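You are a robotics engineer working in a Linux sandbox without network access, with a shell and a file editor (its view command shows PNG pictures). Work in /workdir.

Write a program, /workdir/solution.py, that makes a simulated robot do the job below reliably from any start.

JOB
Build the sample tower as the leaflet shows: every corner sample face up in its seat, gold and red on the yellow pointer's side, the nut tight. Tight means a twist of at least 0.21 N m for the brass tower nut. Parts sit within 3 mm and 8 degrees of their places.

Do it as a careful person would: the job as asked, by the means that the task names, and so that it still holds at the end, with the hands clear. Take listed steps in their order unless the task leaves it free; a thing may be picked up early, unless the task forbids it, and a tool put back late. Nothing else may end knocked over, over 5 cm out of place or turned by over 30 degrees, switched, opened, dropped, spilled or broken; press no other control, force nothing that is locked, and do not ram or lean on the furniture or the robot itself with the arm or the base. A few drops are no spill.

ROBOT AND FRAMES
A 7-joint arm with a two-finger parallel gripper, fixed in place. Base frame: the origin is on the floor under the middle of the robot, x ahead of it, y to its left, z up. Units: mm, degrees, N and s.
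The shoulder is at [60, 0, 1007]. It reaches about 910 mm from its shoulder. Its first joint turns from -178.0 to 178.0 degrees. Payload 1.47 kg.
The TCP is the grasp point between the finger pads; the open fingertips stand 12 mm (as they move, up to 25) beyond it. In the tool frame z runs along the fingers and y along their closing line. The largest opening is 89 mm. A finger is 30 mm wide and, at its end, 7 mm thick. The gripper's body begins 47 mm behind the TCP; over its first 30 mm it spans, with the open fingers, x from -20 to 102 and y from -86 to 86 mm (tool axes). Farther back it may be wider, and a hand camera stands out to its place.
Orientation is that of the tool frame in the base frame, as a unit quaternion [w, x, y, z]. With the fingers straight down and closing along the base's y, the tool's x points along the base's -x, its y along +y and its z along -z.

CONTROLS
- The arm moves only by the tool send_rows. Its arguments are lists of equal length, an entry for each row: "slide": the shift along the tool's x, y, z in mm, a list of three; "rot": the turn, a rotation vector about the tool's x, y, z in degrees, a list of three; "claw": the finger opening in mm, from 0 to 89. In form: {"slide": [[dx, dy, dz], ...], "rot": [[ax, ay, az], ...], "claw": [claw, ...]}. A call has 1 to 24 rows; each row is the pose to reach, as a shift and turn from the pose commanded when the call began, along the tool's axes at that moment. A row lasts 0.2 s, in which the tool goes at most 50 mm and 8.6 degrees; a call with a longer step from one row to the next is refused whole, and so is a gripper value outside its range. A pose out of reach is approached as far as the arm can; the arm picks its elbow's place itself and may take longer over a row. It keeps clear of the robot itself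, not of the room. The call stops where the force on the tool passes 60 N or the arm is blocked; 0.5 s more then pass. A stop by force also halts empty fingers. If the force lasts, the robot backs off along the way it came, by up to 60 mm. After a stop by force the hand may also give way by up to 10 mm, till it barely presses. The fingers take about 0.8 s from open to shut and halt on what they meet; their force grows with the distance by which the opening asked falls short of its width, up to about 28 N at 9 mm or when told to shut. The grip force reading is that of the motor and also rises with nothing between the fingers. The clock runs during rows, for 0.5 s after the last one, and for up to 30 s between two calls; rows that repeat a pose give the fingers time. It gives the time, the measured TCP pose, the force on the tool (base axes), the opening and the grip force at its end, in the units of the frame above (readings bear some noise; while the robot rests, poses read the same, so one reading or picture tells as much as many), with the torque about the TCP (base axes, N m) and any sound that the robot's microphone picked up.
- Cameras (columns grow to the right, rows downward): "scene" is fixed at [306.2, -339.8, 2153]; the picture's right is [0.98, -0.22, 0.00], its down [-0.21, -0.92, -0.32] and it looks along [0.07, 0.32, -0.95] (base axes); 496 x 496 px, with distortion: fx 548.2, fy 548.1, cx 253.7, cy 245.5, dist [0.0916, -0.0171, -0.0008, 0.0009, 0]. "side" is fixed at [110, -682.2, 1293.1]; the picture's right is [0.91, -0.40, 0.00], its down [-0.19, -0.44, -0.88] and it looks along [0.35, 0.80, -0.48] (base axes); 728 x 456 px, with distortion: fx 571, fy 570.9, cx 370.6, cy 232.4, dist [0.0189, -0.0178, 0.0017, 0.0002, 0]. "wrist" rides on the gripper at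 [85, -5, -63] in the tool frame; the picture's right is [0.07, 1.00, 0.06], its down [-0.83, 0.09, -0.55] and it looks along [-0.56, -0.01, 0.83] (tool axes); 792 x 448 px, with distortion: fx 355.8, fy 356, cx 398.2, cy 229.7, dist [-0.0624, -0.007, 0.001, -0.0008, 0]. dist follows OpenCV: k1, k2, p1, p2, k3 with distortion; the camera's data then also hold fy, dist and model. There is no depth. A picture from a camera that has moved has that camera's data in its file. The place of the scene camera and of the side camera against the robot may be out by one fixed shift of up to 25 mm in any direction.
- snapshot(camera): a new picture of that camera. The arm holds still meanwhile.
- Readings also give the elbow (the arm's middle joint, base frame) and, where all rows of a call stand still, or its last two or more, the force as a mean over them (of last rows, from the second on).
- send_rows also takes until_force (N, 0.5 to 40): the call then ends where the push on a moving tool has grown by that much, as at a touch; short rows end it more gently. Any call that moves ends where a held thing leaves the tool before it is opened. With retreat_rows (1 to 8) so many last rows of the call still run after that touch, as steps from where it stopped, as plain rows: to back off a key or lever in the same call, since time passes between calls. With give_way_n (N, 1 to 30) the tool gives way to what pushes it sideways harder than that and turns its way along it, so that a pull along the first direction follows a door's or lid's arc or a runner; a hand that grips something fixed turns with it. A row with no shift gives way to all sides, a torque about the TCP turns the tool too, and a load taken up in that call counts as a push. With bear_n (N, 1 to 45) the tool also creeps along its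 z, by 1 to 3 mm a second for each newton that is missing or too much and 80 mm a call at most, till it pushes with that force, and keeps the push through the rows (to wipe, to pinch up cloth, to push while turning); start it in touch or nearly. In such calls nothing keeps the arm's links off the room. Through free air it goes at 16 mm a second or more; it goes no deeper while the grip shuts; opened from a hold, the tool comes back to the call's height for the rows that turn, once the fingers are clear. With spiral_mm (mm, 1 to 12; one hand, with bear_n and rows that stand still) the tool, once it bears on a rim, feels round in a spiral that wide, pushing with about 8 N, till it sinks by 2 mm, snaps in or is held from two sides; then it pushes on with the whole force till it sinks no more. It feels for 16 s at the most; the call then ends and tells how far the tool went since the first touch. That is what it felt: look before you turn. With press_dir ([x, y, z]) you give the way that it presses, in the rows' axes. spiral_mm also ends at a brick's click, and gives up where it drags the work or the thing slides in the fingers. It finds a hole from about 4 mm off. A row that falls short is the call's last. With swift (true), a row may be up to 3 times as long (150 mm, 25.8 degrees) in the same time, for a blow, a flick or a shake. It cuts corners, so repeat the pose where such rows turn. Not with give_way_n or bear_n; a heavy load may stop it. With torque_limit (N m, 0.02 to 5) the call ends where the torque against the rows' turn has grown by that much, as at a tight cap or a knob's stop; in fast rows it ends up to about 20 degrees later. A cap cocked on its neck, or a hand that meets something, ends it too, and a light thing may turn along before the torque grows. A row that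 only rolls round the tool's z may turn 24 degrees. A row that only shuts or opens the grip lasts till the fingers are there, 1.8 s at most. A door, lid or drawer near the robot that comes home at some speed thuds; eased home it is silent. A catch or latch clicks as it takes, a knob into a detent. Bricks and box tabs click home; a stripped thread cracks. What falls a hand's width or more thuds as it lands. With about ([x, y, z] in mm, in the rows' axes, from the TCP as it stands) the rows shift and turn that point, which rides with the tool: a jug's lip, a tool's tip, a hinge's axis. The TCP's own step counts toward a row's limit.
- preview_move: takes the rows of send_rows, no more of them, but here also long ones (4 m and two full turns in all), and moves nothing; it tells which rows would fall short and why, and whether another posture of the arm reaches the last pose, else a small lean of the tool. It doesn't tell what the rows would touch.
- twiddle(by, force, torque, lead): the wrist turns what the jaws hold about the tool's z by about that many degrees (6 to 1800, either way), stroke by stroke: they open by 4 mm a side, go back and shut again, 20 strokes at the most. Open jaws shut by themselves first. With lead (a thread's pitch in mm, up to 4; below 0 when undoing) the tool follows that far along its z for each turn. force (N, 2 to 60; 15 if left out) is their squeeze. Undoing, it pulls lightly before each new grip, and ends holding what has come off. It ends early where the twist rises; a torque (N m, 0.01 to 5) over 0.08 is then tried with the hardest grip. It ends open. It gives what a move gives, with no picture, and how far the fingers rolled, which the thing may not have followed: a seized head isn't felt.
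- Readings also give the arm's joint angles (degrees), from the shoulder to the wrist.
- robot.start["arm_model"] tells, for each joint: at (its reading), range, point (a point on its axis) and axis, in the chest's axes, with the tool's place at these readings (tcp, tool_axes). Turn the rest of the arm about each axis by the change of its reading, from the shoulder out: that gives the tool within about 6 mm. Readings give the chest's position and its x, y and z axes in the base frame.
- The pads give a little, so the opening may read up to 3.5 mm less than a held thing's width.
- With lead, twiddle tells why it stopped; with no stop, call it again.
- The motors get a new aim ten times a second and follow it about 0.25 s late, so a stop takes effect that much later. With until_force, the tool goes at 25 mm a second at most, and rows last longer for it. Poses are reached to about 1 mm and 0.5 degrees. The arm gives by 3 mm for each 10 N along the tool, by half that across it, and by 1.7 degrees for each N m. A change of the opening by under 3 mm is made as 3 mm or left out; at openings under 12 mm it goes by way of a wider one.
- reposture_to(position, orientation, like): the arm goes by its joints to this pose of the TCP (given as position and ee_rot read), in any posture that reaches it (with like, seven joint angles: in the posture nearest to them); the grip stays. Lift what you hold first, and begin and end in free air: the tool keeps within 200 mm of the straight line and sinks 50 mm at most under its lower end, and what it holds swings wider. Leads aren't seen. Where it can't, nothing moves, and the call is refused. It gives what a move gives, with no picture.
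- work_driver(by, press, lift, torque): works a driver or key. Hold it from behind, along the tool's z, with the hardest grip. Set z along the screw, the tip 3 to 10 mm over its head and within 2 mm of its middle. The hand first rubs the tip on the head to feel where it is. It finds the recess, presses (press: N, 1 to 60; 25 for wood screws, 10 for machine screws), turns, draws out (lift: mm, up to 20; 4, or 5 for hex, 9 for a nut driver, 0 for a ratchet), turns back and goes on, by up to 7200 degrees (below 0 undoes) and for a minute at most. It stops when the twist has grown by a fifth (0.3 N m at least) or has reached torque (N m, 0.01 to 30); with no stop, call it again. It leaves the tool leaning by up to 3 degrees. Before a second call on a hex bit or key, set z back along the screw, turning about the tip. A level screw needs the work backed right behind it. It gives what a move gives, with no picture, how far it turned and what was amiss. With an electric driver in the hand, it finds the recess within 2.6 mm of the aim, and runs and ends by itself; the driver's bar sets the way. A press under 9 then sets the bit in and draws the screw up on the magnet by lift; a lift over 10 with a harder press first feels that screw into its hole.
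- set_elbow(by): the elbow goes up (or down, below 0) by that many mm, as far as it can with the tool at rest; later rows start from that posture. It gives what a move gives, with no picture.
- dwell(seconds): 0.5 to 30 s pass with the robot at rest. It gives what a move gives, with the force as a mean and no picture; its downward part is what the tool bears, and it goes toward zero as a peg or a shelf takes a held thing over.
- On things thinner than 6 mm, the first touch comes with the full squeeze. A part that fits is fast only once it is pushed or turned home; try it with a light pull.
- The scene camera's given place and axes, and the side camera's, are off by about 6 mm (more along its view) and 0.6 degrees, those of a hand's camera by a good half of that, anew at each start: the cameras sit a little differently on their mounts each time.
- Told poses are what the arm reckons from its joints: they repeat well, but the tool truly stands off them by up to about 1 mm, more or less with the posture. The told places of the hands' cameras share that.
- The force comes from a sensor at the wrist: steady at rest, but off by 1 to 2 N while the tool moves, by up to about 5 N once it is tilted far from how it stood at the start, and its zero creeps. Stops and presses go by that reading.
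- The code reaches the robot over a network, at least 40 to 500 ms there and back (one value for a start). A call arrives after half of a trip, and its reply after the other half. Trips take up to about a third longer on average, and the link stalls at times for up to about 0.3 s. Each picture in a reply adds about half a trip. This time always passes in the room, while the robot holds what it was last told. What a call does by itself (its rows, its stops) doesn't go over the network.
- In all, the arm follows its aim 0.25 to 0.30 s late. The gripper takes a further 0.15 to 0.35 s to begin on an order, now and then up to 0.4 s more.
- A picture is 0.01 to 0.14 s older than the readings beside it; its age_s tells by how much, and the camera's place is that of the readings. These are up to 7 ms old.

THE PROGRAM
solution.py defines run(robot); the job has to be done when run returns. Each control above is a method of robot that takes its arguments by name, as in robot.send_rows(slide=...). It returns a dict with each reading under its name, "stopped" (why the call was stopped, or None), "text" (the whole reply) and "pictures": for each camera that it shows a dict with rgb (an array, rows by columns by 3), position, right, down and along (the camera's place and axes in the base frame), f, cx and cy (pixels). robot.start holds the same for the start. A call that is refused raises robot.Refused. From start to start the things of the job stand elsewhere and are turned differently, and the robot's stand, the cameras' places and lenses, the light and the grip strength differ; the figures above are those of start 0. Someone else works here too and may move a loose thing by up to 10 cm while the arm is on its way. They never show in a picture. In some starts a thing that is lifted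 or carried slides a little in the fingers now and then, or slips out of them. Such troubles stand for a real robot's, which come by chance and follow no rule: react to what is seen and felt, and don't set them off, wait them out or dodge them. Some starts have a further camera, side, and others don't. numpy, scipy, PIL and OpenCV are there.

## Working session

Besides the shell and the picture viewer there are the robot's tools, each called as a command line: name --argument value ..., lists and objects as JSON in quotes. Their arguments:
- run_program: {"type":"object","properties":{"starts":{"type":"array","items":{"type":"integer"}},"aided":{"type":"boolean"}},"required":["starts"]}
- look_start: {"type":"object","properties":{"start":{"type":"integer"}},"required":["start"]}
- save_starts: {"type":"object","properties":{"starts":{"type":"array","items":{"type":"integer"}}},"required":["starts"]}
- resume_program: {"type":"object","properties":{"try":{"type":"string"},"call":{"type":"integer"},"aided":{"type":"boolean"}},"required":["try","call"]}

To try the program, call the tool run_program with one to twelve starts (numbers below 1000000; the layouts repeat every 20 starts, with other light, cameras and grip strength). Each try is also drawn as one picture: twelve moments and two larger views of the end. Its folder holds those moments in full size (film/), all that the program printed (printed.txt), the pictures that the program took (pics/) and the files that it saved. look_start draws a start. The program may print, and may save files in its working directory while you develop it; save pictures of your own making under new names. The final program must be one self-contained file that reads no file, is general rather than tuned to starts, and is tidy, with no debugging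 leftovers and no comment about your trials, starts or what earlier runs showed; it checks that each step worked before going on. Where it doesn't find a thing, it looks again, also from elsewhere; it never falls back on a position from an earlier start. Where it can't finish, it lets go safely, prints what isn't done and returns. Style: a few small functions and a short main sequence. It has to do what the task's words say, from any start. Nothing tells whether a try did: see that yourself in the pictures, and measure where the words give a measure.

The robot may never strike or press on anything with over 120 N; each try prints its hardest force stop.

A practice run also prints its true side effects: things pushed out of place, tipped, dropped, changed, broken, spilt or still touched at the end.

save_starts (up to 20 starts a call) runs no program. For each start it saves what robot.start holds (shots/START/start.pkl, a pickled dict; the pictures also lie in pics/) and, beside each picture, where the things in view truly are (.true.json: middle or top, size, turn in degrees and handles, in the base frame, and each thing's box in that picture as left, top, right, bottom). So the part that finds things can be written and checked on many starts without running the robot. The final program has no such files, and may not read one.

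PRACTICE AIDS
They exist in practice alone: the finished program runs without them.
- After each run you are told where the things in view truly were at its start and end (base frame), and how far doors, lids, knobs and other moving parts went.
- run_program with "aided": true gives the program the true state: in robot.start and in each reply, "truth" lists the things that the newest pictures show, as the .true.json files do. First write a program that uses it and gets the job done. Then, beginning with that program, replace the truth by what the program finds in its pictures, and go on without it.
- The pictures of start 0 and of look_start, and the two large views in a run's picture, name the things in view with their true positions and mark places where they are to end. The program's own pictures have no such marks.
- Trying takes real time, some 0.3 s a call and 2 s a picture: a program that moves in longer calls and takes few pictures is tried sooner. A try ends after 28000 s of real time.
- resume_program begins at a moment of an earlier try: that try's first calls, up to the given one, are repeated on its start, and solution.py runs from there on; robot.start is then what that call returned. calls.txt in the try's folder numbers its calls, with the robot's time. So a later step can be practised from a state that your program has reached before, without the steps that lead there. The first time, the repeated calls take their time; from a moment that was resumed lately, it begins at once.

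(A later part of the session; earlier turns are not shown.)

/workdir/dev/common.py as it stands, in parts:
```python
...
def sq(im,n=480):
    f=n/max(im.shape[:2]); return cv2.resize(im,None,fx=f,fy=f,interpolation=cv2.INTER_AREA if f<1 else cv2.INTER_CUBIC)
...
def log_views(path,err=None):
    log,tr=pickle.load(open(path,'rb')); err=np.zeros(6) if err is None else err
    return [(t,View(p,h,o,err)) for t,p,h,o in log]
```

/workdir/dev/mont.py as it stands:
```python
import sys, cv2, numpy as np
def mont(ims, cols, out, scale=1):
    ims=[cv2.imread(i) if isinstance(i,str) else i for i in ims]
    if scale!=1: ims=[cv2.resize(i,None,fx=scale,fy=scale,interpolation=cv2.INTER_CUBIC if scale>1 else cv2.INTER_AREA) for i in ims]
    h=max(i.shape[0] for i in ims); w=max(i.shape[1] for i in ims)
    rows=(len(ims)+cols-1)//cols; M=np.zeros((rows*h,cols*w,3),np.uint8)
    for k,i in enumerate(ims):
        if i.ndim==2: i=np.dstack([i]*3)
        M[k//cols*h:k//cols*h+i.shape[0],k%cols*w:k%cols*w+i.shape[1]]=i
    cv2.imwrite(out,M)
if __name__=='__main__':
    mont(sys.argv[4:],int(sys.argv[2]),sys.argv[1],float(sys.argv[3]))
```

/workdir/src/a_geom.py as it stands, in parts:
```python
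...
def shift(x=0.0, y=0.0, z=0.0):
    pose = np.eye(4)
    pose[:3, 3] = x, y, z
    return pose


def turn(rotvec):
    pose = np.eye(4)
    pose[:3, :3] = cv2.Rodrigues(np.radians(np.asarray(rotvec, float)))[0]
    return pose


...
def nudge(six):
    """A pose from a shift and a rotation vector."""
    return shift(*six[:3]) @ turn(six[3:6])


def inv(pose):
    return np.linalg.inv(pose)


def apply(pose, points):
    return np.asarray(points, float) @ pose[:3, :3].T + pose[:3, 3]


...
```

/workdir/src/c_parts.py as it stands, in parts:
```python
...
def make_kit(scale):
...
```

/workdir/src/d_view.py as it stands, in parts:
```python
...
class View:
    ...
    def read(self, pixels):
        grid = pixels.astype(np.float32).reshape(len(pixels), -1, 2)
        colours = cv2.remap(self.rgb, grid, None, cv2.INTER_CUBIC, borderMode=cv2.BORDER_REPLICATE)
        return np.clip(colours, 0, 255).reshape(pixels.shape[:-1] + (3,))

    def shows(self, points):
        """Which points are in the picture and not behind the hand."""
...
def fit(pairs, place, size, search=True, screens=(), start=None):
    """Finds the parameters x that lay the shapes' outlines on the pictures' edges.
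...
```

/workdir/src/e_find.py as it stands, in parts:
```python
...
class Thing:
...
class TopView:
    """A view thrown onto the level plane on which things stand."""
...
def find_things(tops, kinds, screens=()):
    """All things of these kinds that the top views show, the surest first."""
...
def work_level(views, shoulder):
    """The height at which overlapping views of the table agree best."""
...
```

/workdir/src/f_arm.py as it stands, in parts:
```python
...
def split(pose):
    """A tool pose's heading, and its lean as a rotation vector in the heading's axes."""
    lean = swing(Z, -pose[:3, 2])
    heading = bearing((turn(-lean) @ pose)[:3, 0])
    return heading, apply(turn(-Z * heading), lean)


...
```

```bash
cd /workdir; cat src/d_view.py src/e_find.py
```

```text
# ---------------------------------------------------------------- pictures

def fingertip(opening):
    """How far the fingertips stand beyond the TCP."""
    return np.sqrt(55.0 ** 2 - (opening / 2 - 9.0) ** 2) - 29.9


def finger_boxes(opening):
    """The fingers and their links as (low corner, high corner) in the tool frame."""
    tip, pad = fingertip(opening), opening / 2
    one = [((-16, pad, tip - 22), (16, pad + 8, tip)), ((-16, pad, tip - 38), (16, pad + 13, tip - 22)),
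           ((-17, pad, tip - 50), (17, pad + 24, tip - 38)), ((-17, min(pad, 12), -47), (17, pad + 34, tip - 50))]
    return one + [((a[0], -b[1], a[2]), (b[0], -a[1], b[2])) for a, b in one]


class View:
    """A picture of the wrist camera, with the hand's pose and opening."""

    def __init__(self, picture, hand, opening, mount_error):
        self.rgb = np.asarray(picture["rgb"], np.float32)
        self.focal = np.array([picture["f"], picture.get("fy", picture["f"])])
        self.centre = np.array([picture["cx"], picture["cy"]])
        self.dist = np.asarray(picture.get("dist", np.zeros(5)), float)
        u, _, vt = np.linalg.svd(np.array([picture[k] for k in ("right", "down", "along")], float).T)
        self.told = shift(*picture["position"])
        self.told[:3, :3] = u @ vt
        self.hand, self.opening, self.mount_error = hand, opening, mount_error

    @property
    def pose(self):
        return self.told @ nudge(self.mount_error)

    def lens(self, points):
        """Pixels of points that are given in the camera's frame."""
        depth = np.maximum(points[..., 2], np.hypot(points[..., 0], points[..., 1]) / 1.7)
        x, y = points[..., 0] / depth, points[..., 1] / depth
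        k1, k2, p1, p2, k3 = self.dist
        r2 = x * x + y * y
        gain = 1 + r2 * (k1 + r2 * (k2 + r2 * k3))
        bent = [x * gain + 2 * p1 * x * y + p2 * (r2 + 2 * x * x), y * gain + p1 * (r2 + 2 * y * y) + 2 * p2 * x * y]
        return np.stack(bent, -1) * self.focal + self.centre

    def pixels(self, points):
        return self.lens(apply(inv(self.pose), points))

    def read(self, pixels):
        grid = pixels.astype(np.float32).reshape(len(pixels), -1, 2)
        colours = cv2.remap(self.rgb, grid, None, cv2.INTER_CUBIC, borderMode=cv2.BORDER_REPLICATE)
        return np.clip(colours, 0, 255).reshape(pixels.shape[:-1] + (3,))

    def shows(self, points):
        """Which points are in the picture and not behind the hand."""
        local = apply(inv(self.pose), points)
        pixels = self.lens(local)
        shown = np.hypot(local[..., 0], local[..., 1]) < 1.6 * local[..., 2]
        shown &= ((pixels > 3) & (pixels < np.array(self.rgb.shape[1::-1]) - 4)).all(-1)
        eye = apply(inv(self.hand), self.pose[:3, 3])
        slopes = 1 / (apply(inv(self.hand), points) - eye + 1e-9)
        for low, high in finger_boxes(self.opening) + [((-30, -52, -150), (30, 52, -45))]:
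            a, b = (np.array(low) - (1, 0.7, 1) - eye) * slopes, (np.array(high) + (1, 0.7, 1) - eye) * slopes
            shown &= np.minimum(a, b).max(-1).clip(0) > np.maximum(a, b).min(-1).clip(None, 1)
        return shown


# ---------------------------------------------------------------- fitting shapes to the edges in pictures

class Edges:
    """A shape's outline in one view, with the picture's edge strength across it."""
    STEP = 0.5

    def __init__(self, view, shape, in_camera, reach, screens):
        shown, crease = shape.outline(inv(in_camera)[:3, 3])
        points = shape.points[shown]
        pixels = view.lens(apply(in_camera, points))
        along = view.lens(apply(in_camera, points + shape.tangents[shown])) - pixels
        length, along = np.linalg.norm(along, axis=1), unit(along)
        across = along[:, ::-1] * (1, -1)
        world = apply(view.pose @ in_camera, points)
        keep = view.shows(world)
        for screen, pose in screens:
            keep &= ~screen.hides(apply(inv(pose), view.pose[:3, 3]), apply(inv(pose), world))
        self.shown = keep.mean()
        weights = np.minimum(length, 1.5) * np.where(crease, 0.4, 1.0)
        a, b = cKDTree(pixels).query_pairs(4.5, output_type="ndarray").T
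        gap = np.abs(((pixels[a] - pixels[b]) * across[a]).sum(1))
        twin = (gap > 0.6) & (gap < 3.5) & (np.abs((along[a] * along[b]).sum(1)) > 0.98)
        crowded = np.unique(np.r_[a[twin], b[twin]])
        weights[crowded] *= np.where(crease[crowded], 0.02, 0.3)
        self.view, self.points, self.pixels = view, points[keep], pixels[keep]
        self.across, self.weights = across[keep], weights[keep]
        self.offsets = np.arange(-reach, reach + 0.1, self.STEP)
        self.strength = self.measure(along[keep]) if keep.any() else np.zeros((0, len(self.offsets)))

    def measure(self, along):
        steps = np.arange(self.offsets[0] - 2, self.offsets[-1] + 2.1, self.STEP)
        line = self.pixels[:, None] + steps[:, None] * self.across[:, None]
        colours = sum(self.view.read(line + k * along[:, None]) for k in (-1.2, 0, 1.2)) / 3
        slope = ndimage.gaussian_filter1d(colours, 1.2, 1, order=1) / self.STEP
        level = ndimage.uniform_filter1d(colours.mean(2), 25, 1) + 40
        return (np.linalg.norm(slope, axis=2) / level)[:, 4:-4]

    def moved(self, in_camera):
        """How far each point moves across its edge, in pixels, if the shape stands so."""
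        return ((self.view.lens(apply(in_camera, self.points)) - self.pixels) * self.across).sum(1)


def best_draw(strength, slopes, weights, reach):
    """Searches the parameters at random, ever more narrowly, for the most edge under the outline."""
    random = np.random.default_rng(0)
    merit = strength / (strength + 0.06)
    size = slopes.shape[1]
    draws, spread = random.normal(size=(1500, size)), 1.0
    for blur in (2.5, 1.8, 1.2, 0.8, 0.5):
        table = ndimage.gaussian_filter1d(merit, blur / Edges.STEP, 1)
        table -= 0.5 * ndimage.gaussian_filter1d(merit, 3 * blur / Edges.STEP, 1)
        table[:, [0, -1]] = table.mean()
        columns = np.clip((draws @ slopes.T + reach) / Edges.STEP + 0.5, 0, merit.shape[1] - 1).astype(int)
        scores = table[np.arange(len(table)), columns] @ weights / weights.sum() - 0.001 * (draws ** 2).sum(1)
        best = draws[np.argsort(-scores)[:20]]
        spread *= 0.5
        steps = best[random.integers(20, size=600)] - best[random.integers(20, size=600)]
        draws = np.r_[best, np.repeat(best, 30, 0) + 0.5 * steps + 0.4 * spread * random.normal(size=(600, size))]
    return best[0]


def nearest_peaks(strength, offsets):
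    """For each point the offset and strength of the likeliest edge near it."""
    left, middle, right = strength[:, :-2], strength[:, 1:-1], strength[:, 2:]
    merit = ((middle > left) & (middle >= right)) * middle * np.exp(-(offsets[1:-1] / 1.6) ** 2)
    at = np.arange(len(merit)), merit.argmax(1)
    fine = 0.5 * (right[at] - left[at]) / np.maximum(2 * middle[at] - left[at] - right[at], 1e-9)
    return offsets[1:-1][at[1]] + np.clip(fine, -1, 1) * Edges.STEP, middle[at] * (merit[at] > 0)


def fit(pairs, place, size, search=True, screens=(), start=None):
    """Finds the parameters x that lay the shapes' outlines on the pictures' edges.

    pairs lists (view, shape), place(x) gives each pair's pose in its camera, and x is expected to be
    of order one. Returns x and the share of the outlines that lies on an edge.
    """
    x = np.zeros(size) if start is None else np.array(start, float)
    for reach in (20, 3, 3, 2.5) if search else (3, 3, 2.5):
        edges = [Edges(view, shape, pose, reach, screens) for (view, shape), pose in zip(pairs, place(x))]
        weights = np.concatenate([e.weights for e in edges])
        if weights.sum() < 5:
            return x, 0.0
        strength = np.vstack([e.strength for e in edges])
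        slopes = np.array([np.concatenate([e.moved(pose) for e, pose in zip(edges, place(x + 0.01 * step))])
                           for step in np.eye(size)]).T / 0.01
        if reach > 3:
            some = slice(None, None, 1 + len(weights) // 500)
            x = x + best_draw(strength[some], slopes[some], weights[some], reach)
            continue
        found, peak = nearest_peaks(strength, edges[0].offsets)
        clear = weights * peak ** 2 / (peak ** 2 + 0.03 ** 2)
        change = np.zeros(size)
        for width in (1.5, 1.0, 0.7, 0.7):
            trust = clear / (1 + ((found - slopes @ change) / width) ** 2) ** 2
            change = np.linalg.solve((slopes.T * trust) @ slopes + np.eye(size), slopes.T @ (trust * found) - x)
        x = x + change
    return x, clear[np.abs(found - slopes @ change) < 0.9].sum() / weights.sum()


# ---------------------------------------------------------------- finding things

class Thing:
    def __init__(self, kind, pose, score=0.0):
        self.kind, self.pose, self.score = kind, pose, score

    @property
    def middle(self):
        return apply(self.pose, Z * self.kind.height / 2)


def ramp(value, zero, one):
    return np.clip((value - zero) / (one - zero), 0, 1)


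def colour_masks(rgb, valid):
    """How much each cell of a top view looks like each of the kit's colours."""
    hue, sat, val = cv2.split(cv2.cvtColor(rgb, cv2.COLOR_RGB2HSV))

    def tinted(middle, width, least):
        return ramp(np.abs(wrap(hue - middle)), width + 8, width) * ramp(sat, least - 0.06, least + 0.06)

    filled = np.where(valid, val, np.median(val[valid])).astype(np.uint8)
    light = val / np.maximum(cv2.medianBlur(filled, 61), 10)
    green, warm = tinted(135, 45, 0.19), tinted(42, 21, 0.28)
    plain = (valid & (green < 0.5) & (sat < 0.25)).astype(np.float32)
    plain_light = val * cv2.blur(plain, (81, 81)) / (cv2.blur(plain * val, (81, 81)) + 1e-3)
    off_table = cv2.morphologyEx(1 - green * valid, cv2.MORPH_CLOSE, np.ones((23, 23)))
    masks = {"red": tinted(0, 14, 0.36), "blue": tinted(220, 18, 0.29), "wood": warm,
             "white": ramp(light, 1.15, 1.4) * ramp(sat, 0.38, 0.26),
             "black": ramp(np.maximum(light, plain_light), 0.85, 0.65) * ramp(sat * val, 28, 18),
             "green": green * np.maximum(off_table, ramp(light, 0.95, 0.8)),
             "slate": (1 - tinted(135, 45, 0.17)) * ramp(sat, 0.35, 0.25) * ramp(val / np.median(val[valid]), 1.1, 0.85)}
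    masks["gold"] = np.maximum(warm, masks["white"] * cv2.dilate(tinted(42, 15, 0.55), np.ones((5, 5))))
    masks["brass"] = np.maximum(warm, masks["white"])
    masks["wood"] = cv2.morphologyEx(warm, cv2.MORPH_CLOSE, np.ones((3, 3)))
    return {name: (mask * valid).astype(np.float32) for name, mask in masks.items()}


def level_grid(corner, count, cell, level):
    xs, ys = np.meshgrid(corner[0] + cell * np.arange(count), corner[1] + cell * np.arange(count))
    return np.stack([xs, ys, np.full(xs.shape, float(level))], -1)


class TopView:
    """A view thrown onto the level plane on which things stand."""
    CELL = 2.0

    def __init__(self, view, level, screens=()):
        self.view, self.level, self.eye = view, level, view.pose[:3, 3]
        span = max(250, 1.2 * (self.eye[2] - level))
        self.corner = self.eye[:2] - span
        grid = level_grid(self.corner, 2 * int(span / self.CELL), self.CELL, level)
        self.valid = view.shows(grid[::2, ::2]).repeat(2, 0).repeat(2, 1)
        self.rgb = view.read(view.pixels(grid))
        for shape, pose in screens:
            self.valid &= cv2.dilate(self.stamp(shape, pose, (0, 0), self.valid.shape), np.ones((5, 5))) == 0
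        self.masks = colour_masks(self.rgb, self.valid)

    def cells(self, points):
        rays = points - self.eye
        reach = (self.level - self.eye[2]) / np.minimum(rays[..., 2:], -5)
        return (self.eye[:2] + rays[..., :2] * reach - self.corner) / self.CELL

    def stamp(self, shape, pose, origin, size):
        """A shape's silhouette in the window of cells that begins at origin."""
        image = np.zeros(size, np.float32)
        corners = np.round((self.cells(apply(pose, shape.corners)) - origin) * 16).astype(np.int32)
        for face in np.split(corners, np.cumsum([len(face) for face in shape.faces])[:-1]):
            cv2.fillPoly(image, [face], 1.0, shift=4)
        return image

    def overlap(self, thing):
        """How well a thing's silhouette and its colour cover each other, and how much of it is in view."""
        body = self.stamp(thing.kind.blob, thing.pose, (0, 0), self.valid.shape)
        rim, mask = cv2.dilate(body, np.ones((7, 7))) - body, self.masks[thing.kind.colour]
        seen = body[self.valid].sum()
        return (body * mask).sum() / (seen + (rim * mask).sum() + 1), seen / (body.sum() + 1)

    def best_match(self, kind, rest, mask, centre, reach):
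        """The best place and turn for a kind of thing, resting so, within reach of a cell."""
        attitude, period = rest
        half = int((kind.radius + 1.5 * kind.blob.corners[:, 2].max()) / self.CELL) + 4
        size = (2 * (half + reach) + 1,) * 2
        window = np.float32([[1, 0, half + reach - centre[0]], [0, 1, half + reach - centre[1]]])
        mask, valid = (cv2.warpAffine(image.astype(np.float32), window, size) for image in (mask, self.valid))
        best = Thing(kind, np.eye(4))
        for angle in np.arange(0, max(period, 1), 6 if kind.form == "tier" else 12):
            pose = shift(*(self.corner + centre * self.CELL), self.level) @ turn(Z * angle) @ attitude
            body = self.stamp(kind.blob, pose, centre - half, (2 * half + 1,) * 2)
            rim = cv2.dilate(body, np.ones((7, 7))) - body
            inside, around, seen = (cv2.matchTemplate(*pair, cv2.TM_CCORR) for pair in ((mask, body), (mask, rim), (valid, body)))
            _, score, _, at = cv2.minMaxLoc(inside / (around + 0.7 * seen + 0.3 * body.sum()))
            if score > best.score:
                best = Thing(kind, shift(*((np.array(at) - reach) * self.CELL)) @ pose, score)
        return best

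    def proposals(self, kinds):
        """Rough guesses at things of these kinds, from the patches of their colours."""
        found = []
        for colour in sorted({kind.colour for kind in kinds}):
            family = [kind for kind in kinds if kind.colour == colour]
            least = 0.5 * (min(kind.radius for kind in family) / self.CELL) ** 2
            patches = cv2.morphologyEx((self.masks[colour] > 0.5).astype(np.uint8), cv2.MORPH_OPEN, np.ones((3, 3)))
            _, labels, stats, _ = cv2.connectedComponentsWithStats(patches)
            mask = self.masks[colour].copy()
            for label, (x, y, w, h, area) in list(enumerate(stats))[1:]:
                for _ in range(3 * (area > least)):
                    centre, reach = np.array([x + w // 2, y + h // 2]), max(w, h) // 2
                    guesses = [self.best_match(kind, rest, mask, centre, reach) for kind in family for rest in kind.rests]
                    best = max(guesses, key=lambda guess: guess.score)
                    found += [guess for guess in guesses if guess.score > max(0.42, best.score - 0.1)]
                    mask *= 1 - cv2.dilate(self.stamp(best.kind.blob, best.pose, (0, 0), mask.shape), np.ones((3, 3)))
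                    if best.score < 0.42 or mask[labels == label].sum() < least:
                        break
        return found


def refit(thing, views, spread, frame=None, search=True, screens=(), shape=None):
    """A thing fitted anew; spread is how far it may be off, in mm and degrees along the frame's axes."""
    frame = shift(*thing.middle) if frame is None else frame
    cameras = [inv(view.pose) @ frame for view in views]
    local = inv(frame) @ thing.pose

    def place(x):
        pose = nudge(x * spread) @ local
        return [camera @ pose for camera in cameras]

    x, support = fit([(view, shape or thing.kind.shape) for view in views], place, 6, search, screens)
    return Thing(thing.kind, frame @ nudge(x * spread) @ local, support)


def footprint(thing):
    return cv2.convexHull(apply(thing.pose, thing.kind.blob.corners)[:, :2].astype(np.float32))


def coincide(a, b, share=0.5):
    """Whether two things would take up the same room."""
    if np.linalg.norm((a.middle - b.middle)[:2]) > max(a.kind.radius, b.kind.radius):
        return False
    a, b = footprint(a), footprint(b)
    return cv2.intersectConvexConvex(a, b)[0] > share * min(cv2.contourArea(a), cv2.contourArea(b))


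def confirm(guess, tops, screens):
    """Fits a guess to the views that show it best, and scores it by edges and colour together."""
    rated = [(top.overlap(guess)[1] ** 4 / np.linalg.norm(top.eye - guess.middle), top) for top in tops]
    rated.sort(key=lambda pair: -pair[0])
    best = [top for worth, top in rated[:3] if worth >= 0.2 * rated[0][0]]
    views = [top.view for top in best]
    thing = refit(guess, views, (3, 3, 4, 0, 0, 4), screens=screens)
    if len(views) > 1 and guess.kind.form != "foot":
        tipped = refit(guess, views, (3, 3, 4, 9, 9, 5), screens=screens)
        thing = tipped if tipped.score > thing.score + 0.05 and apart(tipped.pose, thing.pose)[1] > 3 else thing
    thing.score = (thing.score + np.mean([top.overlap(thing)[0] for top in best])) / 2
    return thing


def find_things(tops, kinds, screens=()):
    """All things of these kinds that the top views show, the surest first."""
    guesses, things = [], []
    for guess in sorted((g for top in tops for g in top.proposals(kinds)), key=lambda g: -g.score):
        if not any(other.kind is guess.kind and guess.kind.alike(guess.pose, other.pose, 9, 25) for other in guesses):
            guesses.append(guess)
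    for thing in sorted((confirm(guess, tops, screens) for guess in guesses), key=lambda t: -t.score):
        if thing.score > 0.5 and not any(coincide(thing, other) for other in things):
            things.append(thing)
    return things


def work_level(views, shoulder):
    """The height at which overlapping views of the table agree best."""
    def discord(level):
        grid = level_grid(shoulder[:2] + (150, -250), 80, 9.0, level)
        shown = np.array([view.shows(grid) for view in views])[..., None]
        colours = np.array([view.read(view.pixels(grid)) for view in views])
        tints = colours / (colours.sum(-1, keepdims=True) + 30)
        mean = (tints * shown).sum(0) / np.maximum(shown.sum(0), 1)
        return (np.abs(tints - mean) * shown).sum() / np.maximum(shown.sum(0) - 1, 0).sum()

    rough = min(shoulder[2] - np.arange(160, 380, 20), key=discord)
    return min(rough + np.arange(-15, 16, 5), key=discord)
```

```bash
cd /workdir; cat src/f_arm.py dev/common.py dev/e2.py dev/t_find.py
```

```text
# ---------------------------------------------------------------- the arm

WRIST = 247.0          # from the TCP back to the wrist


def split(pose):
    """A tool pose's heading, and its lean as a rotation vector in the heading's axes."""
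    lean = swing(Z, -pose[:3, 2])
    heading = bearing((turn(-lean) @ pose)[:3, 0])
    return heading, apply(turn(-Z * heading), lean)


def between(a, b, share):
    pose = a @ turn(rotvec(inv(a) @ b) * share)
    pose[:3, 3] += (b - a)[:3, 3] * share
    return pose


class Arm:
    """The robot, commanded by poses in the base frame."""

    def __init__(self, robot):
        self.robot = robot
        self.model = {key: np.array(value) for key, value in robot.start["arm_model"].items()}
        self.chest = np.array(robot.start["chest position"])
        self.shoulder = self.chest + self.model["point"][0]
        self.mount_error = np.zeros(6)
        self.claw = min(89.0, robot.start["gripper_width"])
        self.note(robot.start)

    def note(self, reply):
        w, *v = reply["ee_rot"]
        self.pose = shift(*reply["position"]) @ turn(unit(np.array(v)) * 2 * np.degrees(np.arctan2(np.linalg.norm(v), w)))
        self.force, self.torque = np.array(reply["ft_force"]), np.array(reply["torque"])
        self.opening, self.joints = reply["gripper_width"], np.array(reply["joint angles"])
        return reply

    def look(self):
        picture = self.robot.snapshot(camera="wrist")["pictures"]["wrist"]
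        return View(picture, self.pose, self.opening, self.mount_error)

    def forward(self, joints):
        """The tool's pose, and the joints' axes and places, at these joint angles."""
        pose, axes, points = shift(*self.chest), [], []
        for axis, point, angle in zip(self.model["axis"], self.model["point"], joints - self.model["at"]):
            axes.append(pose[:3, :3] @ axis)
            points.append(apply(pose, point))
            pose = pose @ shift(*point) @ turn(axis * angle) @ shift(*-point)
        pose = pose @ shift(*self.model["tcp"])
        pose[:3, :3] = pose[:3, :3] @ self.model["tool_axes"].T
        return pose, np.array(axes), np.array(points)

    def posture(self, pose):
        """Joint angles that reach the pose with the elbow straight up, or None."""
        azimuth, _, _, heading = self.polar(pose)[:4]
        joints, free = np.array([azimuth, 15, 0, 95, 0, 70, -heading]), [0, 1, 3, 4, 5, 6]
        for _ in range(30):
            at, axes, points = self.forward(joints)
            miss = np.r_[(pose - at)[:3, 3] / 300, np.radians(rotvec(pose @ inv(at)))]
            if np.abs(miss).max() < 2e-3:
                return joints
            rates = np.c_[np.cross(axes, at[:3, 3] - points) / 300, axes][free]
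            step = np.degrees(np.linalg.solve(rates @ rates.T + 1e-4 * np.eye(6), rates @ miss))
            joints[free] += step * min(1, 25 / np.abs(step).max())
        return None

    def polar(self, pose):
        """A pose as the wrist's azimuth and radius, the TCP's height, heading against azimuth, and lean."""
        wrist = apply(pose, -WRIST * Z) - self.shoulder
        heading, lean = split(pose)
        return np.r_[bearing(wrist), np.hypot(*wrist[:2]), pose[2, 3], wrap(heading - bearing(wrist)), lean]

    def unpolar(self, polar):
        azimuth, radius, height, heading = polar[:4]
        pose = shift(*self.shoulder) @ turn(Z * azimuth) @ shift(radius) @ turn(Z * heading) @ turn(polar[4:])
        pose = pose @ FINGERS_DOWN @ shift(z=WRIST)
        pose[2, 3] = height
        return pose

    def arc(self, start, end):
        """Rows from one pose to another that swing round the shoulder and keep the last joint in its range."""
        a, b = self.polar(start), self.polar(end)
        a[3] = wrap(a[3] + self.joints[6]) - self.joints[6]
        probe = [self.unpolar(p) for p in np.linspace(a, b, 21)]
        count = int(20 * (np.array([apart(p, q) for p, q in zip(probe, probe[1:])]) / (40, 7.2)).max()) + 1
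        return [self.unpolar(p) for p in np.linspace(a, b, count + 1)[1:]]

    def follow(self, poses, claw=None, **options):
        self.claw = self.claw if claw is None else float(claw)
        for first in range(0, len(poses), 24):
            rows = [inv(self.pose) @ pose for pose in poses[first:first + 24]]
            reply = self.note(self.robot.send_rows(slide=[row[:3, 3].tolist() for row in rows],
                                                   rot=[rotvec(row).tolist() for row in rows],
                                                   claw=[self.claw] * len(rows), **options))
            if reply["stopped"]:
                break
        return reply

    def line(self, end, claw=None, step=40.0, **options):
        distance, angle = apart(self.pose, end)
        count = int(max(distance / step, angle / 7.2)) + 1
        return self.follow([between(self.pose, end, k / count) for k in range(1, count + 1)], claw, **options)


import pickle, sys, time, glob, json
sys.path.insert(0,'dev')
from mont import mont
for f in sorted(glob.glob('src/*.py')): exec(compile(open(f).read(),f,'exec'))
np.set_printoptions(precision=2,suppress=True,linewidth=170)
def sq(im,n=480):
    f=n/max(im.shape[:2]); return cv2.resize(im,None,fx=f,fy=f,interpolation=cv2.INTER_AREA if f<1 else cv2.INTER_CUBIC)
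def draw(view,items,S=3,crop=True,pad=15):
    im=cv2.resize(view.rgb[:,:,::-1].astype(np.uint8),None,fx=S,fy=S,interpolation=cv2.INTER_CUBIC); A=[np.zeros((0,2))]
    for shape,T in items:
        e=Edges(view,shape,inv(view.pose)@T,3,())
        for p,w in zip(e.pixels,e.weights):
            if w>0.05: cv2.circle(im,tuple(np.round(((p+.5)*S-.5)*16).astype(int)),14,(255,255,0) if w>.5 else (255,0,255),-1,cv2.LINE_AA,4)
        A.append(e.pixels)
    A=np.vstack(A)
    if crop and len(A):
        a=np.maximum(A.min(0)-pad,0).astype(int)*S; b=(A.max(0)+pad).astype(int)*S; im=im[a[1]:b[1],a[0]:b[0]]
    return im
def truth_of(i):
    T={}
    for f in glob.glob(f'shots/{i%20}/pics/*.true.json'):
        for t in json.load(open(f))['things']: T[(t['name'],tuple(t['centre']))]=t
    out=[]
    for t in T.values():
        n=t['name'].replace('corner ','').replace('black ','').replace('tower ','')
        P=shift(*t['centre'])@turn(Z*(t['yaw']+(180 if 'sample' in n else 270 if n=='foot' else 0)))@shift(-14.5*t['size'][2]/190 if n=='foot' else 0,0,-t['size'][2]/2)
        out.append((n,P,t['tilt']))
        if n=='foot': s=t['size'][2]/190.
    return out,s
class Fake:
    def __init__(s,i): s.start=pickle.load(open(f'shots/{i}/start.pkl','rb'))
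def start_view(i):
    r=Fake(i); a=Arm(r); return View(r.start['pictures']['wrist'],a.pose,a.opening,np.zeros(6))
def log_views(path,err=None):
    log,tr=pickle.load(open(path,'rb')); err=np.zeros(6) if err is None else err
    return [(t,View(p,h,o,err)) for t,p,h,o in log]
import pickle, time
def run(robot):
    arm = Arm(robot); log = []
    tr = robot.start['truth']; tr = tr['things'] if isinstance(tr, dict) else tr
    def at(pose, tag):
        o = arm.follow(arm.arc(arm.pose, pose))
        if o['stopped'] or apart(arm.pose, pose)[0] > 3: print('short', tag, o['stopped'], apart(arm.pose, pose))
        if tag:
            r = robot.snapshot(camera='wrist'); log.append((tag, r['pictures']['wrist'], arm.pose, arm.opening))
    arm.line(shift(z=1085 - arm.pose[2, 3]) @ arm.pose)
    first = True
    for az, r in [(-45, 420), (-15, 440), (-5, 600), (15, 420), (25, 620), (45, 440), (55, 640), (78, 500)]:
        pose = hand_at(apply(shift(60, 0, 1085) @ turn(Z * az), X * r), az, -30)
        at(pose, None if first else 'survey')
        if first:
            o = robot.dwell(seconds=0.5); arm.note(robot.reposture_to(position=o['position'], orientation=o['ee_rot'], like=arm.posture(pose).tolist())); at(pose, 'survey')
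        first = False
    t = [t for t in tr if t['name'] == 'medium tier'][0]; c = np.array(t['centre'], float); az = bearing(c - arm.shoulder)
    at(hand_at([*c[:2], 1020], az), None)
    ft = [t for t in tr if t['name'] == 'tower foot'][0]; f = np.array(ft['centre'], float)
    for h, lean, dz in ((-120, 0, 150), (0, 0, 150), (120, 0, 150), (90, 35, 60), (0, 0, 70), (-90, -35, 80)):
        if lean==0 and h: dz=150
        at(hand_at(c + Z * dz + 40*unit((c-f)*(1,1,0)), az + h, lean), 'cal')
    arm.line(shift(z=1020 - arm.pose[2, 3]) @ arm.pose)
    az = bearing(f - arm.shoulder)
    for h in (-90, 0, 90): at(hand_at([*f[:2], 985], az + h), 'foot')
    c = np.array([t for t in tr if t['name'] == 'medium white corner sample'][0]['centre'], float)
    at(hand_at([*c[:2], 1000], 0), None); at(hand_at(c + Z * 120, -30, -20), 'smp'); at(hand_at(c + Z * 80, -120, 0), 'smp')
    pickle.dump((log, tr), open('log.pkl', 'wb'))
    goal = shift(z=30) @ arm.pose; E = []
    for k in range(4): arm.line(goal); E.append(np.round((arm.pose - goal)[:3, 3], 1).tolist())
    for k in range(2): arm.follow([arm.pose]); E.append(np.round((arm.pose - goal)[:3, 3], 1).tolist())
    print(E)
exec(open('dev/common.py').read())
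def report(things,i):
    tr,s=truth_of(i); used=set(); out=[]
    for t in things:
        m=[(j,n,P,tl) for j,(n,P,tl) in enumerate(tr) if n==t.kind.name and np.linalg.norm((apply(P,Z*t.kind.height/2)-t.middle)[:2])<12]
        if m and (m[0][3] or t.kind.alike(m[0][2],t.pose,15,8)):
            used.add(m[0][0])
            if m[0][3] or tilt(t.pose)>1 or t.score<.68: out.append(f'{t.kind.name} {t.score:.2f} tilt {tilt(t.pose):.0f}/{m[0][3]}')
        else: out.append(f'?{t.kind.name} {t.middle.round()} {t.score:.2f} t{tilt(t.pose):.0f}')
    print('  ','; '.join(out)); return [n for j,(n,P,tl) in enumerate(tr) if j not in used]
if __name__=='__main__':
  for i in map(int,sys.argv[1:]):
    t0=time.time(); V=[v for t,v in log_views(f'runs/009_start{i}/log.pkl') if t=='survey']
    lv=work_level(V,np.array([60,0,1007.])); t1=time.time()
    tops=[TopView(v,lv) for v in V]; t2=time.time(); kit=make_kit(1.02)
    th=find_things(tops,[k for k in kit.values() if k.form!='foot']); t3=time.time()
    print(i,lv,truth_of(i)[0][2][1][2,3],np.diff([t0,t1,t2,t3])); print('   missing',report(th,i))
```

View /workdir/start0/pics/000_side.png

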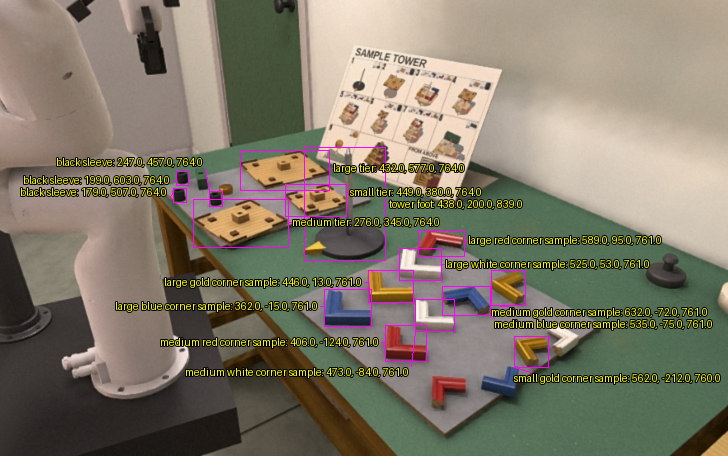

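View /workdir/start0/pics/000_scene.png

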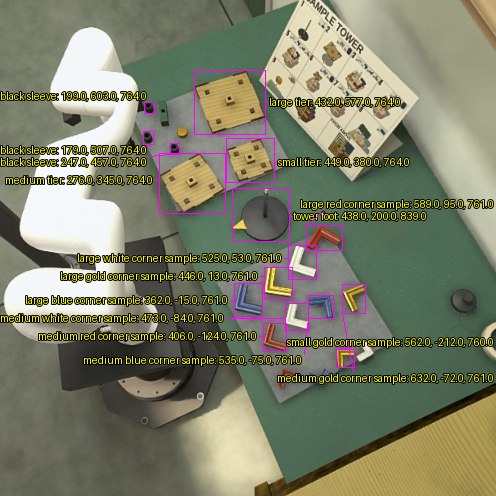

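```bash
cd /workdir; cat dev/mont.py; ls v | head -100; ls runs/009_start9; cat shots/0/pics/*scene.true.json | head -c 1500
```

```text
import sys, cv2, numpy as np
def mont(ims, cols, out, scale=1):
    ims=[cv2.imread(i) if isinstance(i,str) else i for i in ims]
    if scale!=1: ims=[cv2.resize(i,None,fx=scale,fy=scale,interpolation=cv2.INTER_CUBIC if scale>1 else cv2.INTER_AREA) for i in ims]
    h=max(i.shape[0] for i in ims); w=max(i.shape[1] for i in ims)
    rows=(len(ims)+cols-1)//cols; M=np.zeros((rows*h,cols*w,3),np.uint8)
    for k,i in enumerate(ims):
        if i.ndim==2: i=np.dstack([i]*3)
        M[k//cols*h:k//cols*h+i.shape[0],k%cols*w:k%cols*w+i.shape[1]]=i
    cv2.imwrite(out,M)
if __name__=='__main__':
    mont(sys.argv[4:],int(sys.argv[2]),sys.argv[1],float(sys.argv[3]))
a.png
b.png
c.png
calls.txt
film
film.png
log.pkl
pics
printed.txt
solution.py
{"time_s": 0.0, "things": [{"name": "tower foot", "centre": [438.0, 200.0, 839.0], "size": [134.0, 162.0, 190.0], "yaw": -83.0, "tilt": 0, "foot_top_z": [744.0, 934.0], "box": [232, 188, 289, 241]}, {"name": "black sleeve", "centre": [199.0, 603.0, 764.0], "size": [25.0, 25.0, 23.0], "yaw": -172.0, "tilt": 0, "foot_top_z": [753.0, 775.0], "box": [144, 102, 154, 113]}, {"name": "large tier", "centre": [432.0, 577.0, 764.0], "size": [163.0, 163.0, 23.0], "yaw": -173.0, "tilt": 0, "foot_top_z": [753.0, 775.0], "box": [194, 70, 265, 134]}, {"name": "large gold corner sample", "centre": [446.0, 13.0, 761.0], "size": [69.0, 69.0, 17.0], "yaw": -21.0, "tilt": 0, "foot_top_z": [753.0, 770.0], "box": [264, 267, 292, 298]}, {"name": "large red corner sample", "centre": [589.0, 95.0, 761.0], "size": [69.0, 69.0, 17.0], "yaw": -135.0, "tilt": 0, "foot_top_z": [753.0, 770.0], "box": [306, 225, 342, 250]}, {"name": "large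 blue corner sample", "centre": [362.0, -15.0, 761.0], "size": [69.0, 69.0, 17.0], "yaw": -25.0, "tilt": 0, "foot_top_z": [753.0, 770.0], "box": [234, 283, 262, 316]}, {"name": "large white corner sample", "centre": [525.0, 53.0, 761.0], "size": [69.0, 69.0, 17.0], "yaw": -31.0, "tilt": 0, "foot_top_z": [753.0, 770.0], "box": [288, 245, 316, 279]}, {"name": "black sleeve", "centre": [179.0, 507.0, 764.0], "size": [25.0, 25.0, 23.0], "yaw": 48.0, "tilt": 0, "foot_top_z": [753.0, 775.0], "box": [143, 131, 153, 144]}, {"name": "medium tier", "centre": [276.0, 345.0, 764.0], "
```

```bash
cd /workdir; cat > /tmp/prof.py <<'E'
exec(open('dev/common.py').read())
import cProfile,pstats
V=[v for t,v in log_views('runs/009_start9/log.pkl') if t=='survey']
pr=cProfile.Profile(); pr.enable()
lv=work_level(V,np.array([60,0,1007.])); tops=[TopView(v,lv) for v in V]; kit=make_kit(1.02)
th=find_things(tops,[k for k in kit.values() if k.form!='foot'])
pr.disable(); pstats.Stats(pr).sort_stats('cumtime').print_stats(22)
mont([sq((t.rgb[::-1,:,::-1]*(0.3+0.7*t.valid[::-1,:,None])).astype(np.uint8),400) for t in tops],4,'v/a.png')
E
timeout 400 python3 /tmp/prof.py 2>&1 | cut -c1-150 | tail -30; grep -h '"f"' runs/009_start*/pics/001*wrist.json | head; nproc
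```

```text
         32420932 function calls (32368686 primitive calls) in 124.581 seconds

   Ordered by: cumulative time
   List reduced from 285 to 22 due to restriction <22>

   ncalls  tottime  percall  cumtime  percall filename:lineno(function)
        1    0.002    0.002  122.925  122.925 src/e_find.py:159(find_things)
52585/485    0.034    0.000  121.338    0.250 {built-in method builtins.sorted}
      854    0.004    0.000   61.879    0.072 src/e_find.py:165(<genexpr>)
      853    0.051    0.000   61.875    0.073 src/e_find.py:145(confirm)
     1136    0.000    0.000   59.458    0.052 src/e_find.py:162(<genexpr>)
        8    0.174    0.022   59.457    7.432 src/e_find.py:98(proposals)
     1939    0.851    0.000   58.932    0.030 src/e_find.py:80(best_match)
     1607    0.035    0.000   55.014    0.034 src/e_find.py:119(refit)
     1607    0.703    0.000   54.767    0.034 src/d_view.py:135(fit)
   152204    0.053    0.000   51.929    0.000 src/e_find.py:92(<genexpr>)
   114153   51.876    0.000   51.876    0.000 {matchTemplate}
    17364    2.787    0.000   32.556    0.002 src/d_view.py:71(__init__)
     1607    9.009    0.006   15.971    0.010 src/d_view.py:107(best_draw)
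    17364    1.386    0.000   13.433    0.001 src/d_view.py:94(measure)
   876395    9.830    0.000    9.830    0.000 {method 'reduce' of 'numpy.ufunc' objects}
    17516    1.978    0.000    7.463    0.000 src/d_view.py:51(shows)
    17364    0.161    0.000    7.050    0.000 {built-in method builtins.sum}
    69456    1.368    0.000    6.889    0.000 src/d_view.py:97(<genexpr>)
     9044    2.280    0.000    6.690    0.001 src/e_find.py:73(overlap)
    48064    0.770    0.000    6.556    0.000 src/e_find.py:65(stamp)


2grep: runs/009_start*/pics/001*wrist.json: No such file or directory
```

View /workdir/v/a.png

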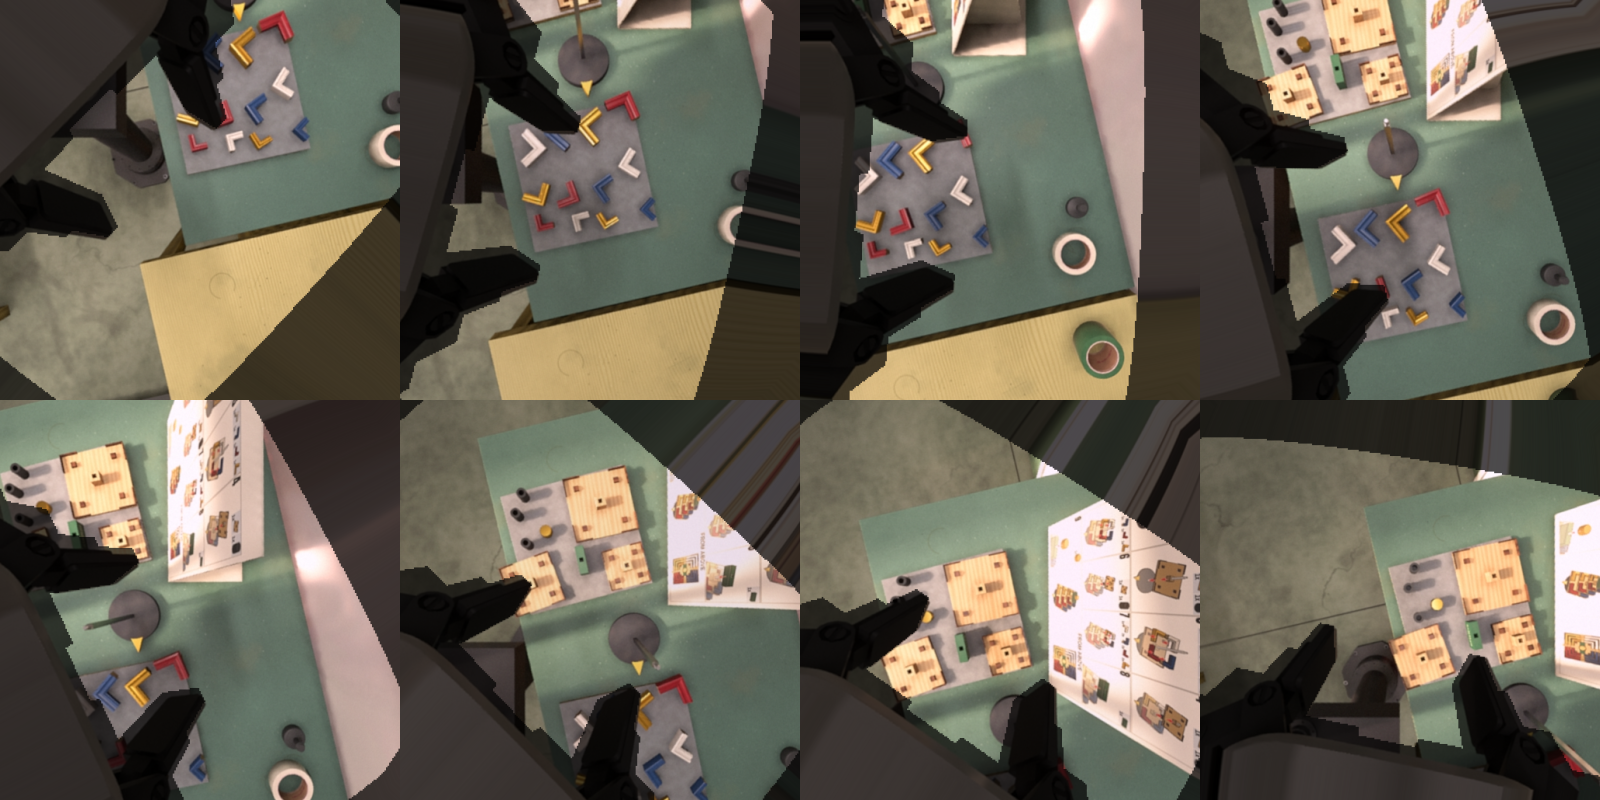

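```bash
cd /workdir; cat > /tmp/cal.py <<'E'
exec(open('dev/common.py').read())
def calibrate(thing, views, kin=0.5):
    spread = np.r_[3, 3, 5, 0.4, 0.4, 0.4, 5, 5, 8, 0, 0, 2, 0.04]
    def place(x):
        p = x[:13] * spread
        pose = thing.pose @ nudge(p[6:12]) @ np.diag([1 + p[12]] * 3 + [1])
        return [inv(shift(*slack * kin) @ view.told @ nudge(p[:6])) @ pose for view, slack in zip(views, x[13:].reshape(-1, 3))]
    pairs=[(v,thing.kind.shape) for v in views]
    x, s = fit(pairs, place, 13+3*len(views))
    x, s2 = fit(pairs, place, 13+3*len(views), False, start=x)
    return x[:13]*spread, s, s2, x[13:]*kin
kit=make_kit(1.0)
for i in (9,44,102,103,114,121):
    log,tr=pickle.load(open(f'runs/009_start{i}/log.pkl','rb'))
    err=np.zeros(6); LV=log_views(f'runs/009_start{i}/log.pkl',err)
    t=[t for t in tr if t['name']=='medium tier'][0]; P=shift(*t['centre'])@turn(Z*t['yaw'])@shift(z=-t['size'][2]/2)
    S=[v for g,v in LV if g=='survey' and v.shows(apply(P,kit['medium tier'].blob.corners)).mean()>.7]
    C=[v for g,v in LV if g=='cal']
    print(i,'f',C[0].focal[0],[t['size'] for t in tr if t['name'] in('large tier','tower foot')])
    for VV in (C,C+S[:2],C[:4]):
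        t0=time.time(); p,s,s2,k=calibrate(Thing(kit['medium tier'],P),VV); print('  ',p[:12],'%.4f %.2f %.2f k%.2f %.1fs'%(p[12],s,s2,k.std(),time.time()-t0))
E
python3 /tmp/cal.py
```

```text
9 f 235.4 [[135.0, 163.0, 191.0], [164.0, 164.0, 23.0]]
   [-2.92  2.4   0.66 -0.34  0.1  -0.01 -0.52 -0.11  0.32  0.    0.    0.34] -0.0065 0.86 0.86 k0.13 0.3s
   [-2.88  2.35 -0.04 -0.35  0.07  0.   -0.41 -0.03  0.01  0.    0.    0.31] -0.0018 0.85 0.85 k0.15 0.5s
   [-3.12  2.22  1.04 -0.36  0.15 -0.02 -0.54 -0.14  0.3   0.    0.    0.4 ] -0.0080 0.87 0.87 k0.13 0.2s
44 f 176.5 [[130.0, 158.0, 185.0], [158.0, 158.0, 22.0]]
   [2.21 1.22 3.6  0.24 0.38 0.11 0.29 0.32 1.1  0.   0.   0.07] -0.0367 0.89 0.89 k0.17 0.3s
   [ 2.43  1.12  3.59  0.26  0.3   0.21  0.38  0.21  0.77  0.    0.   -0.07] -0.0351 0.88 0.88 k0.17 0.4s
   [2.06 1.14 3.99 0.25 0.4  0.1  0.26 0.29 1.16 0.   0.   0.1 ] -0.0387 0.93 0.93 k0.16 0.2s
102 f 194.8 [[141.0, 170.0, 200.0], [171.0, 171.0, 24.0]]
   [ 0.07  2.56 -0.25  0.25  0.06  0.37  0.45  0.11  0.48  0.    0.   -0.03] 0.0400 0.83 0.83 k0.13 0.3s
   [ 0.26  2.44 -1.09  0.24  0.01  0.35  0.25  0.03 -0.06  0.    0.   -0.05] 0.0465 0.84 0.84 k0.16 0.4s
   [-0.21  2.04  0.29  0.24  0.16  0.33  0.54  0.13  0.09  0.    0.    0.07] 0.0383 0.86 0.86 k0.07 0.2s
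103 f 187.6 [[132.0, 160.0, 188.0], [161.0, 161.0, 23.0]]
   [ 0.12  2.56 -1.11 -0.24  0.11 -0.01  0.86  0.19  0.63  0.    0.   -0.51] -0.0304 0.85 0.85 k0.16 0.3s
   [ 0.41  2.23 -2.37 -0.32  0.03 -0.07  0.66  0.43  0.06  0.    0.   -0.5 ] -0.0221 0.86 0.86 k0.25 0.4s
   [-0.21  2.17 -0.48 -0.27  0.15  0.    0.92  0.25  0.36  0.    0.   -0.49] -0.0324 0.87 0.87 k0.15 0.2s
114 f 176.5 [[134.0, 162.0, 190.0], [163.0, 163.0, 23.0]]
   [-2.12  0.42 -0.59  0.17  0.33 -0.   -1.53 -0.29 -0.01  0.    0.   -0.36] -0.0061 0.86 0.86 k0.12 0.3s
   [-2.24  0.86 -0.33  0.3   0.37 -0.03 -1.5  -0.35  0.02  0.    0.   -0.31] -0.0074 0.86 0.86 k0.14 0.4s
   [-1.85 -0.15 -0.75  0.11  0.25  0.03 -1.41 -0.3  -0.67  0.    0.   -0.45] -0.0038 0.89 0.89 k0.08 0.2s
121 f 227.0 [[140.0, 169.0, 199.0], [170.0, 170.0, 24.0]]
   [-0.96  1.29  4.79 -0.17  0.14 -0.39  0.08  0.11  0.81  0.    0.    0.27] 0.0327 0.88 0.89 k0.16 0.3s
   [-0.89  1.25  4.15 -0.19  0.1  -0.38 -0.    0.06  0.57  0.    0.    0.24] 0.0370 0.88 0.88 k0.17 0.4s
   [-1.06  0.87  5.54 -0.19  0.15 -0.38  0.07  0.11  0.56  0.    0.    0.27] 0.0301 0.89 0.89 k0.12 0.2s
```

```bash
cd /workdir; cat > /tmp/rat.py <<'E'
import json,glob,numpy as np
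R={}
for i in range(20):
    T={t['name']:t for f in glob.glob(f'shots/{i}/pics/*.true.json') for t in json.load(open(f))['things']}
    if 'large tier' not in T: continue
    s=(T['tower foot']['size'][2]+T['large tier']['size'][0]+T['tower foot']['size'][0]+T['tower foot']['size'][1])/(190+163+134+162)
    for n,t in T.items(): R.setdefault(n.split()[0]+n.split()[-1],[]).append(np.array(t['size'])/s)
    print(i,round(s,4),end='; ')
print()
for n,v in R.items(): print(n,np.mean(v,0).round(2),np.std(v,0).round(2),len(v))
E
python3 /tmp/rat.py
```

```text
0 1.0; 1 1.0447; 2 1.0508; 3 0.9877; 4 0.9723; 5 0.9938; 6 1.0169; 7 0.9769; 8 1.0401; 9 1.0062; 10 1.0308; 11 0.98; 12 1.0462; 13 1.0216; 14 1.0; 15 1.0092; 16 0.9831; 17 1.0385; 18 1.0062; 19 1.0169; 
towerfoot [133.91 162.1  190.14] [0.2  0.27 0.25] 20
blacksleeve [24.77 24.77 22.84] [0.25 0.25 0.27] 20
largetier [162.85 162.85  22.84] [0.26 0.26 0.27] 20
largesample [68.54 68.54 17.11] [0.3  0.3  0.25] 80
mediumtier [132.48 132.48  22.84] [0.34 0.34 0.27] 20
mediumsample [55.14 55.14 16.17] [0.29 0.29 0.25] 80
smalltier [103.85 103.85  22.84] [0.31 0.31 0.27] 20
smallsample [41.89 41.89 15.18] [0.28 0.28 0.25] 20
```

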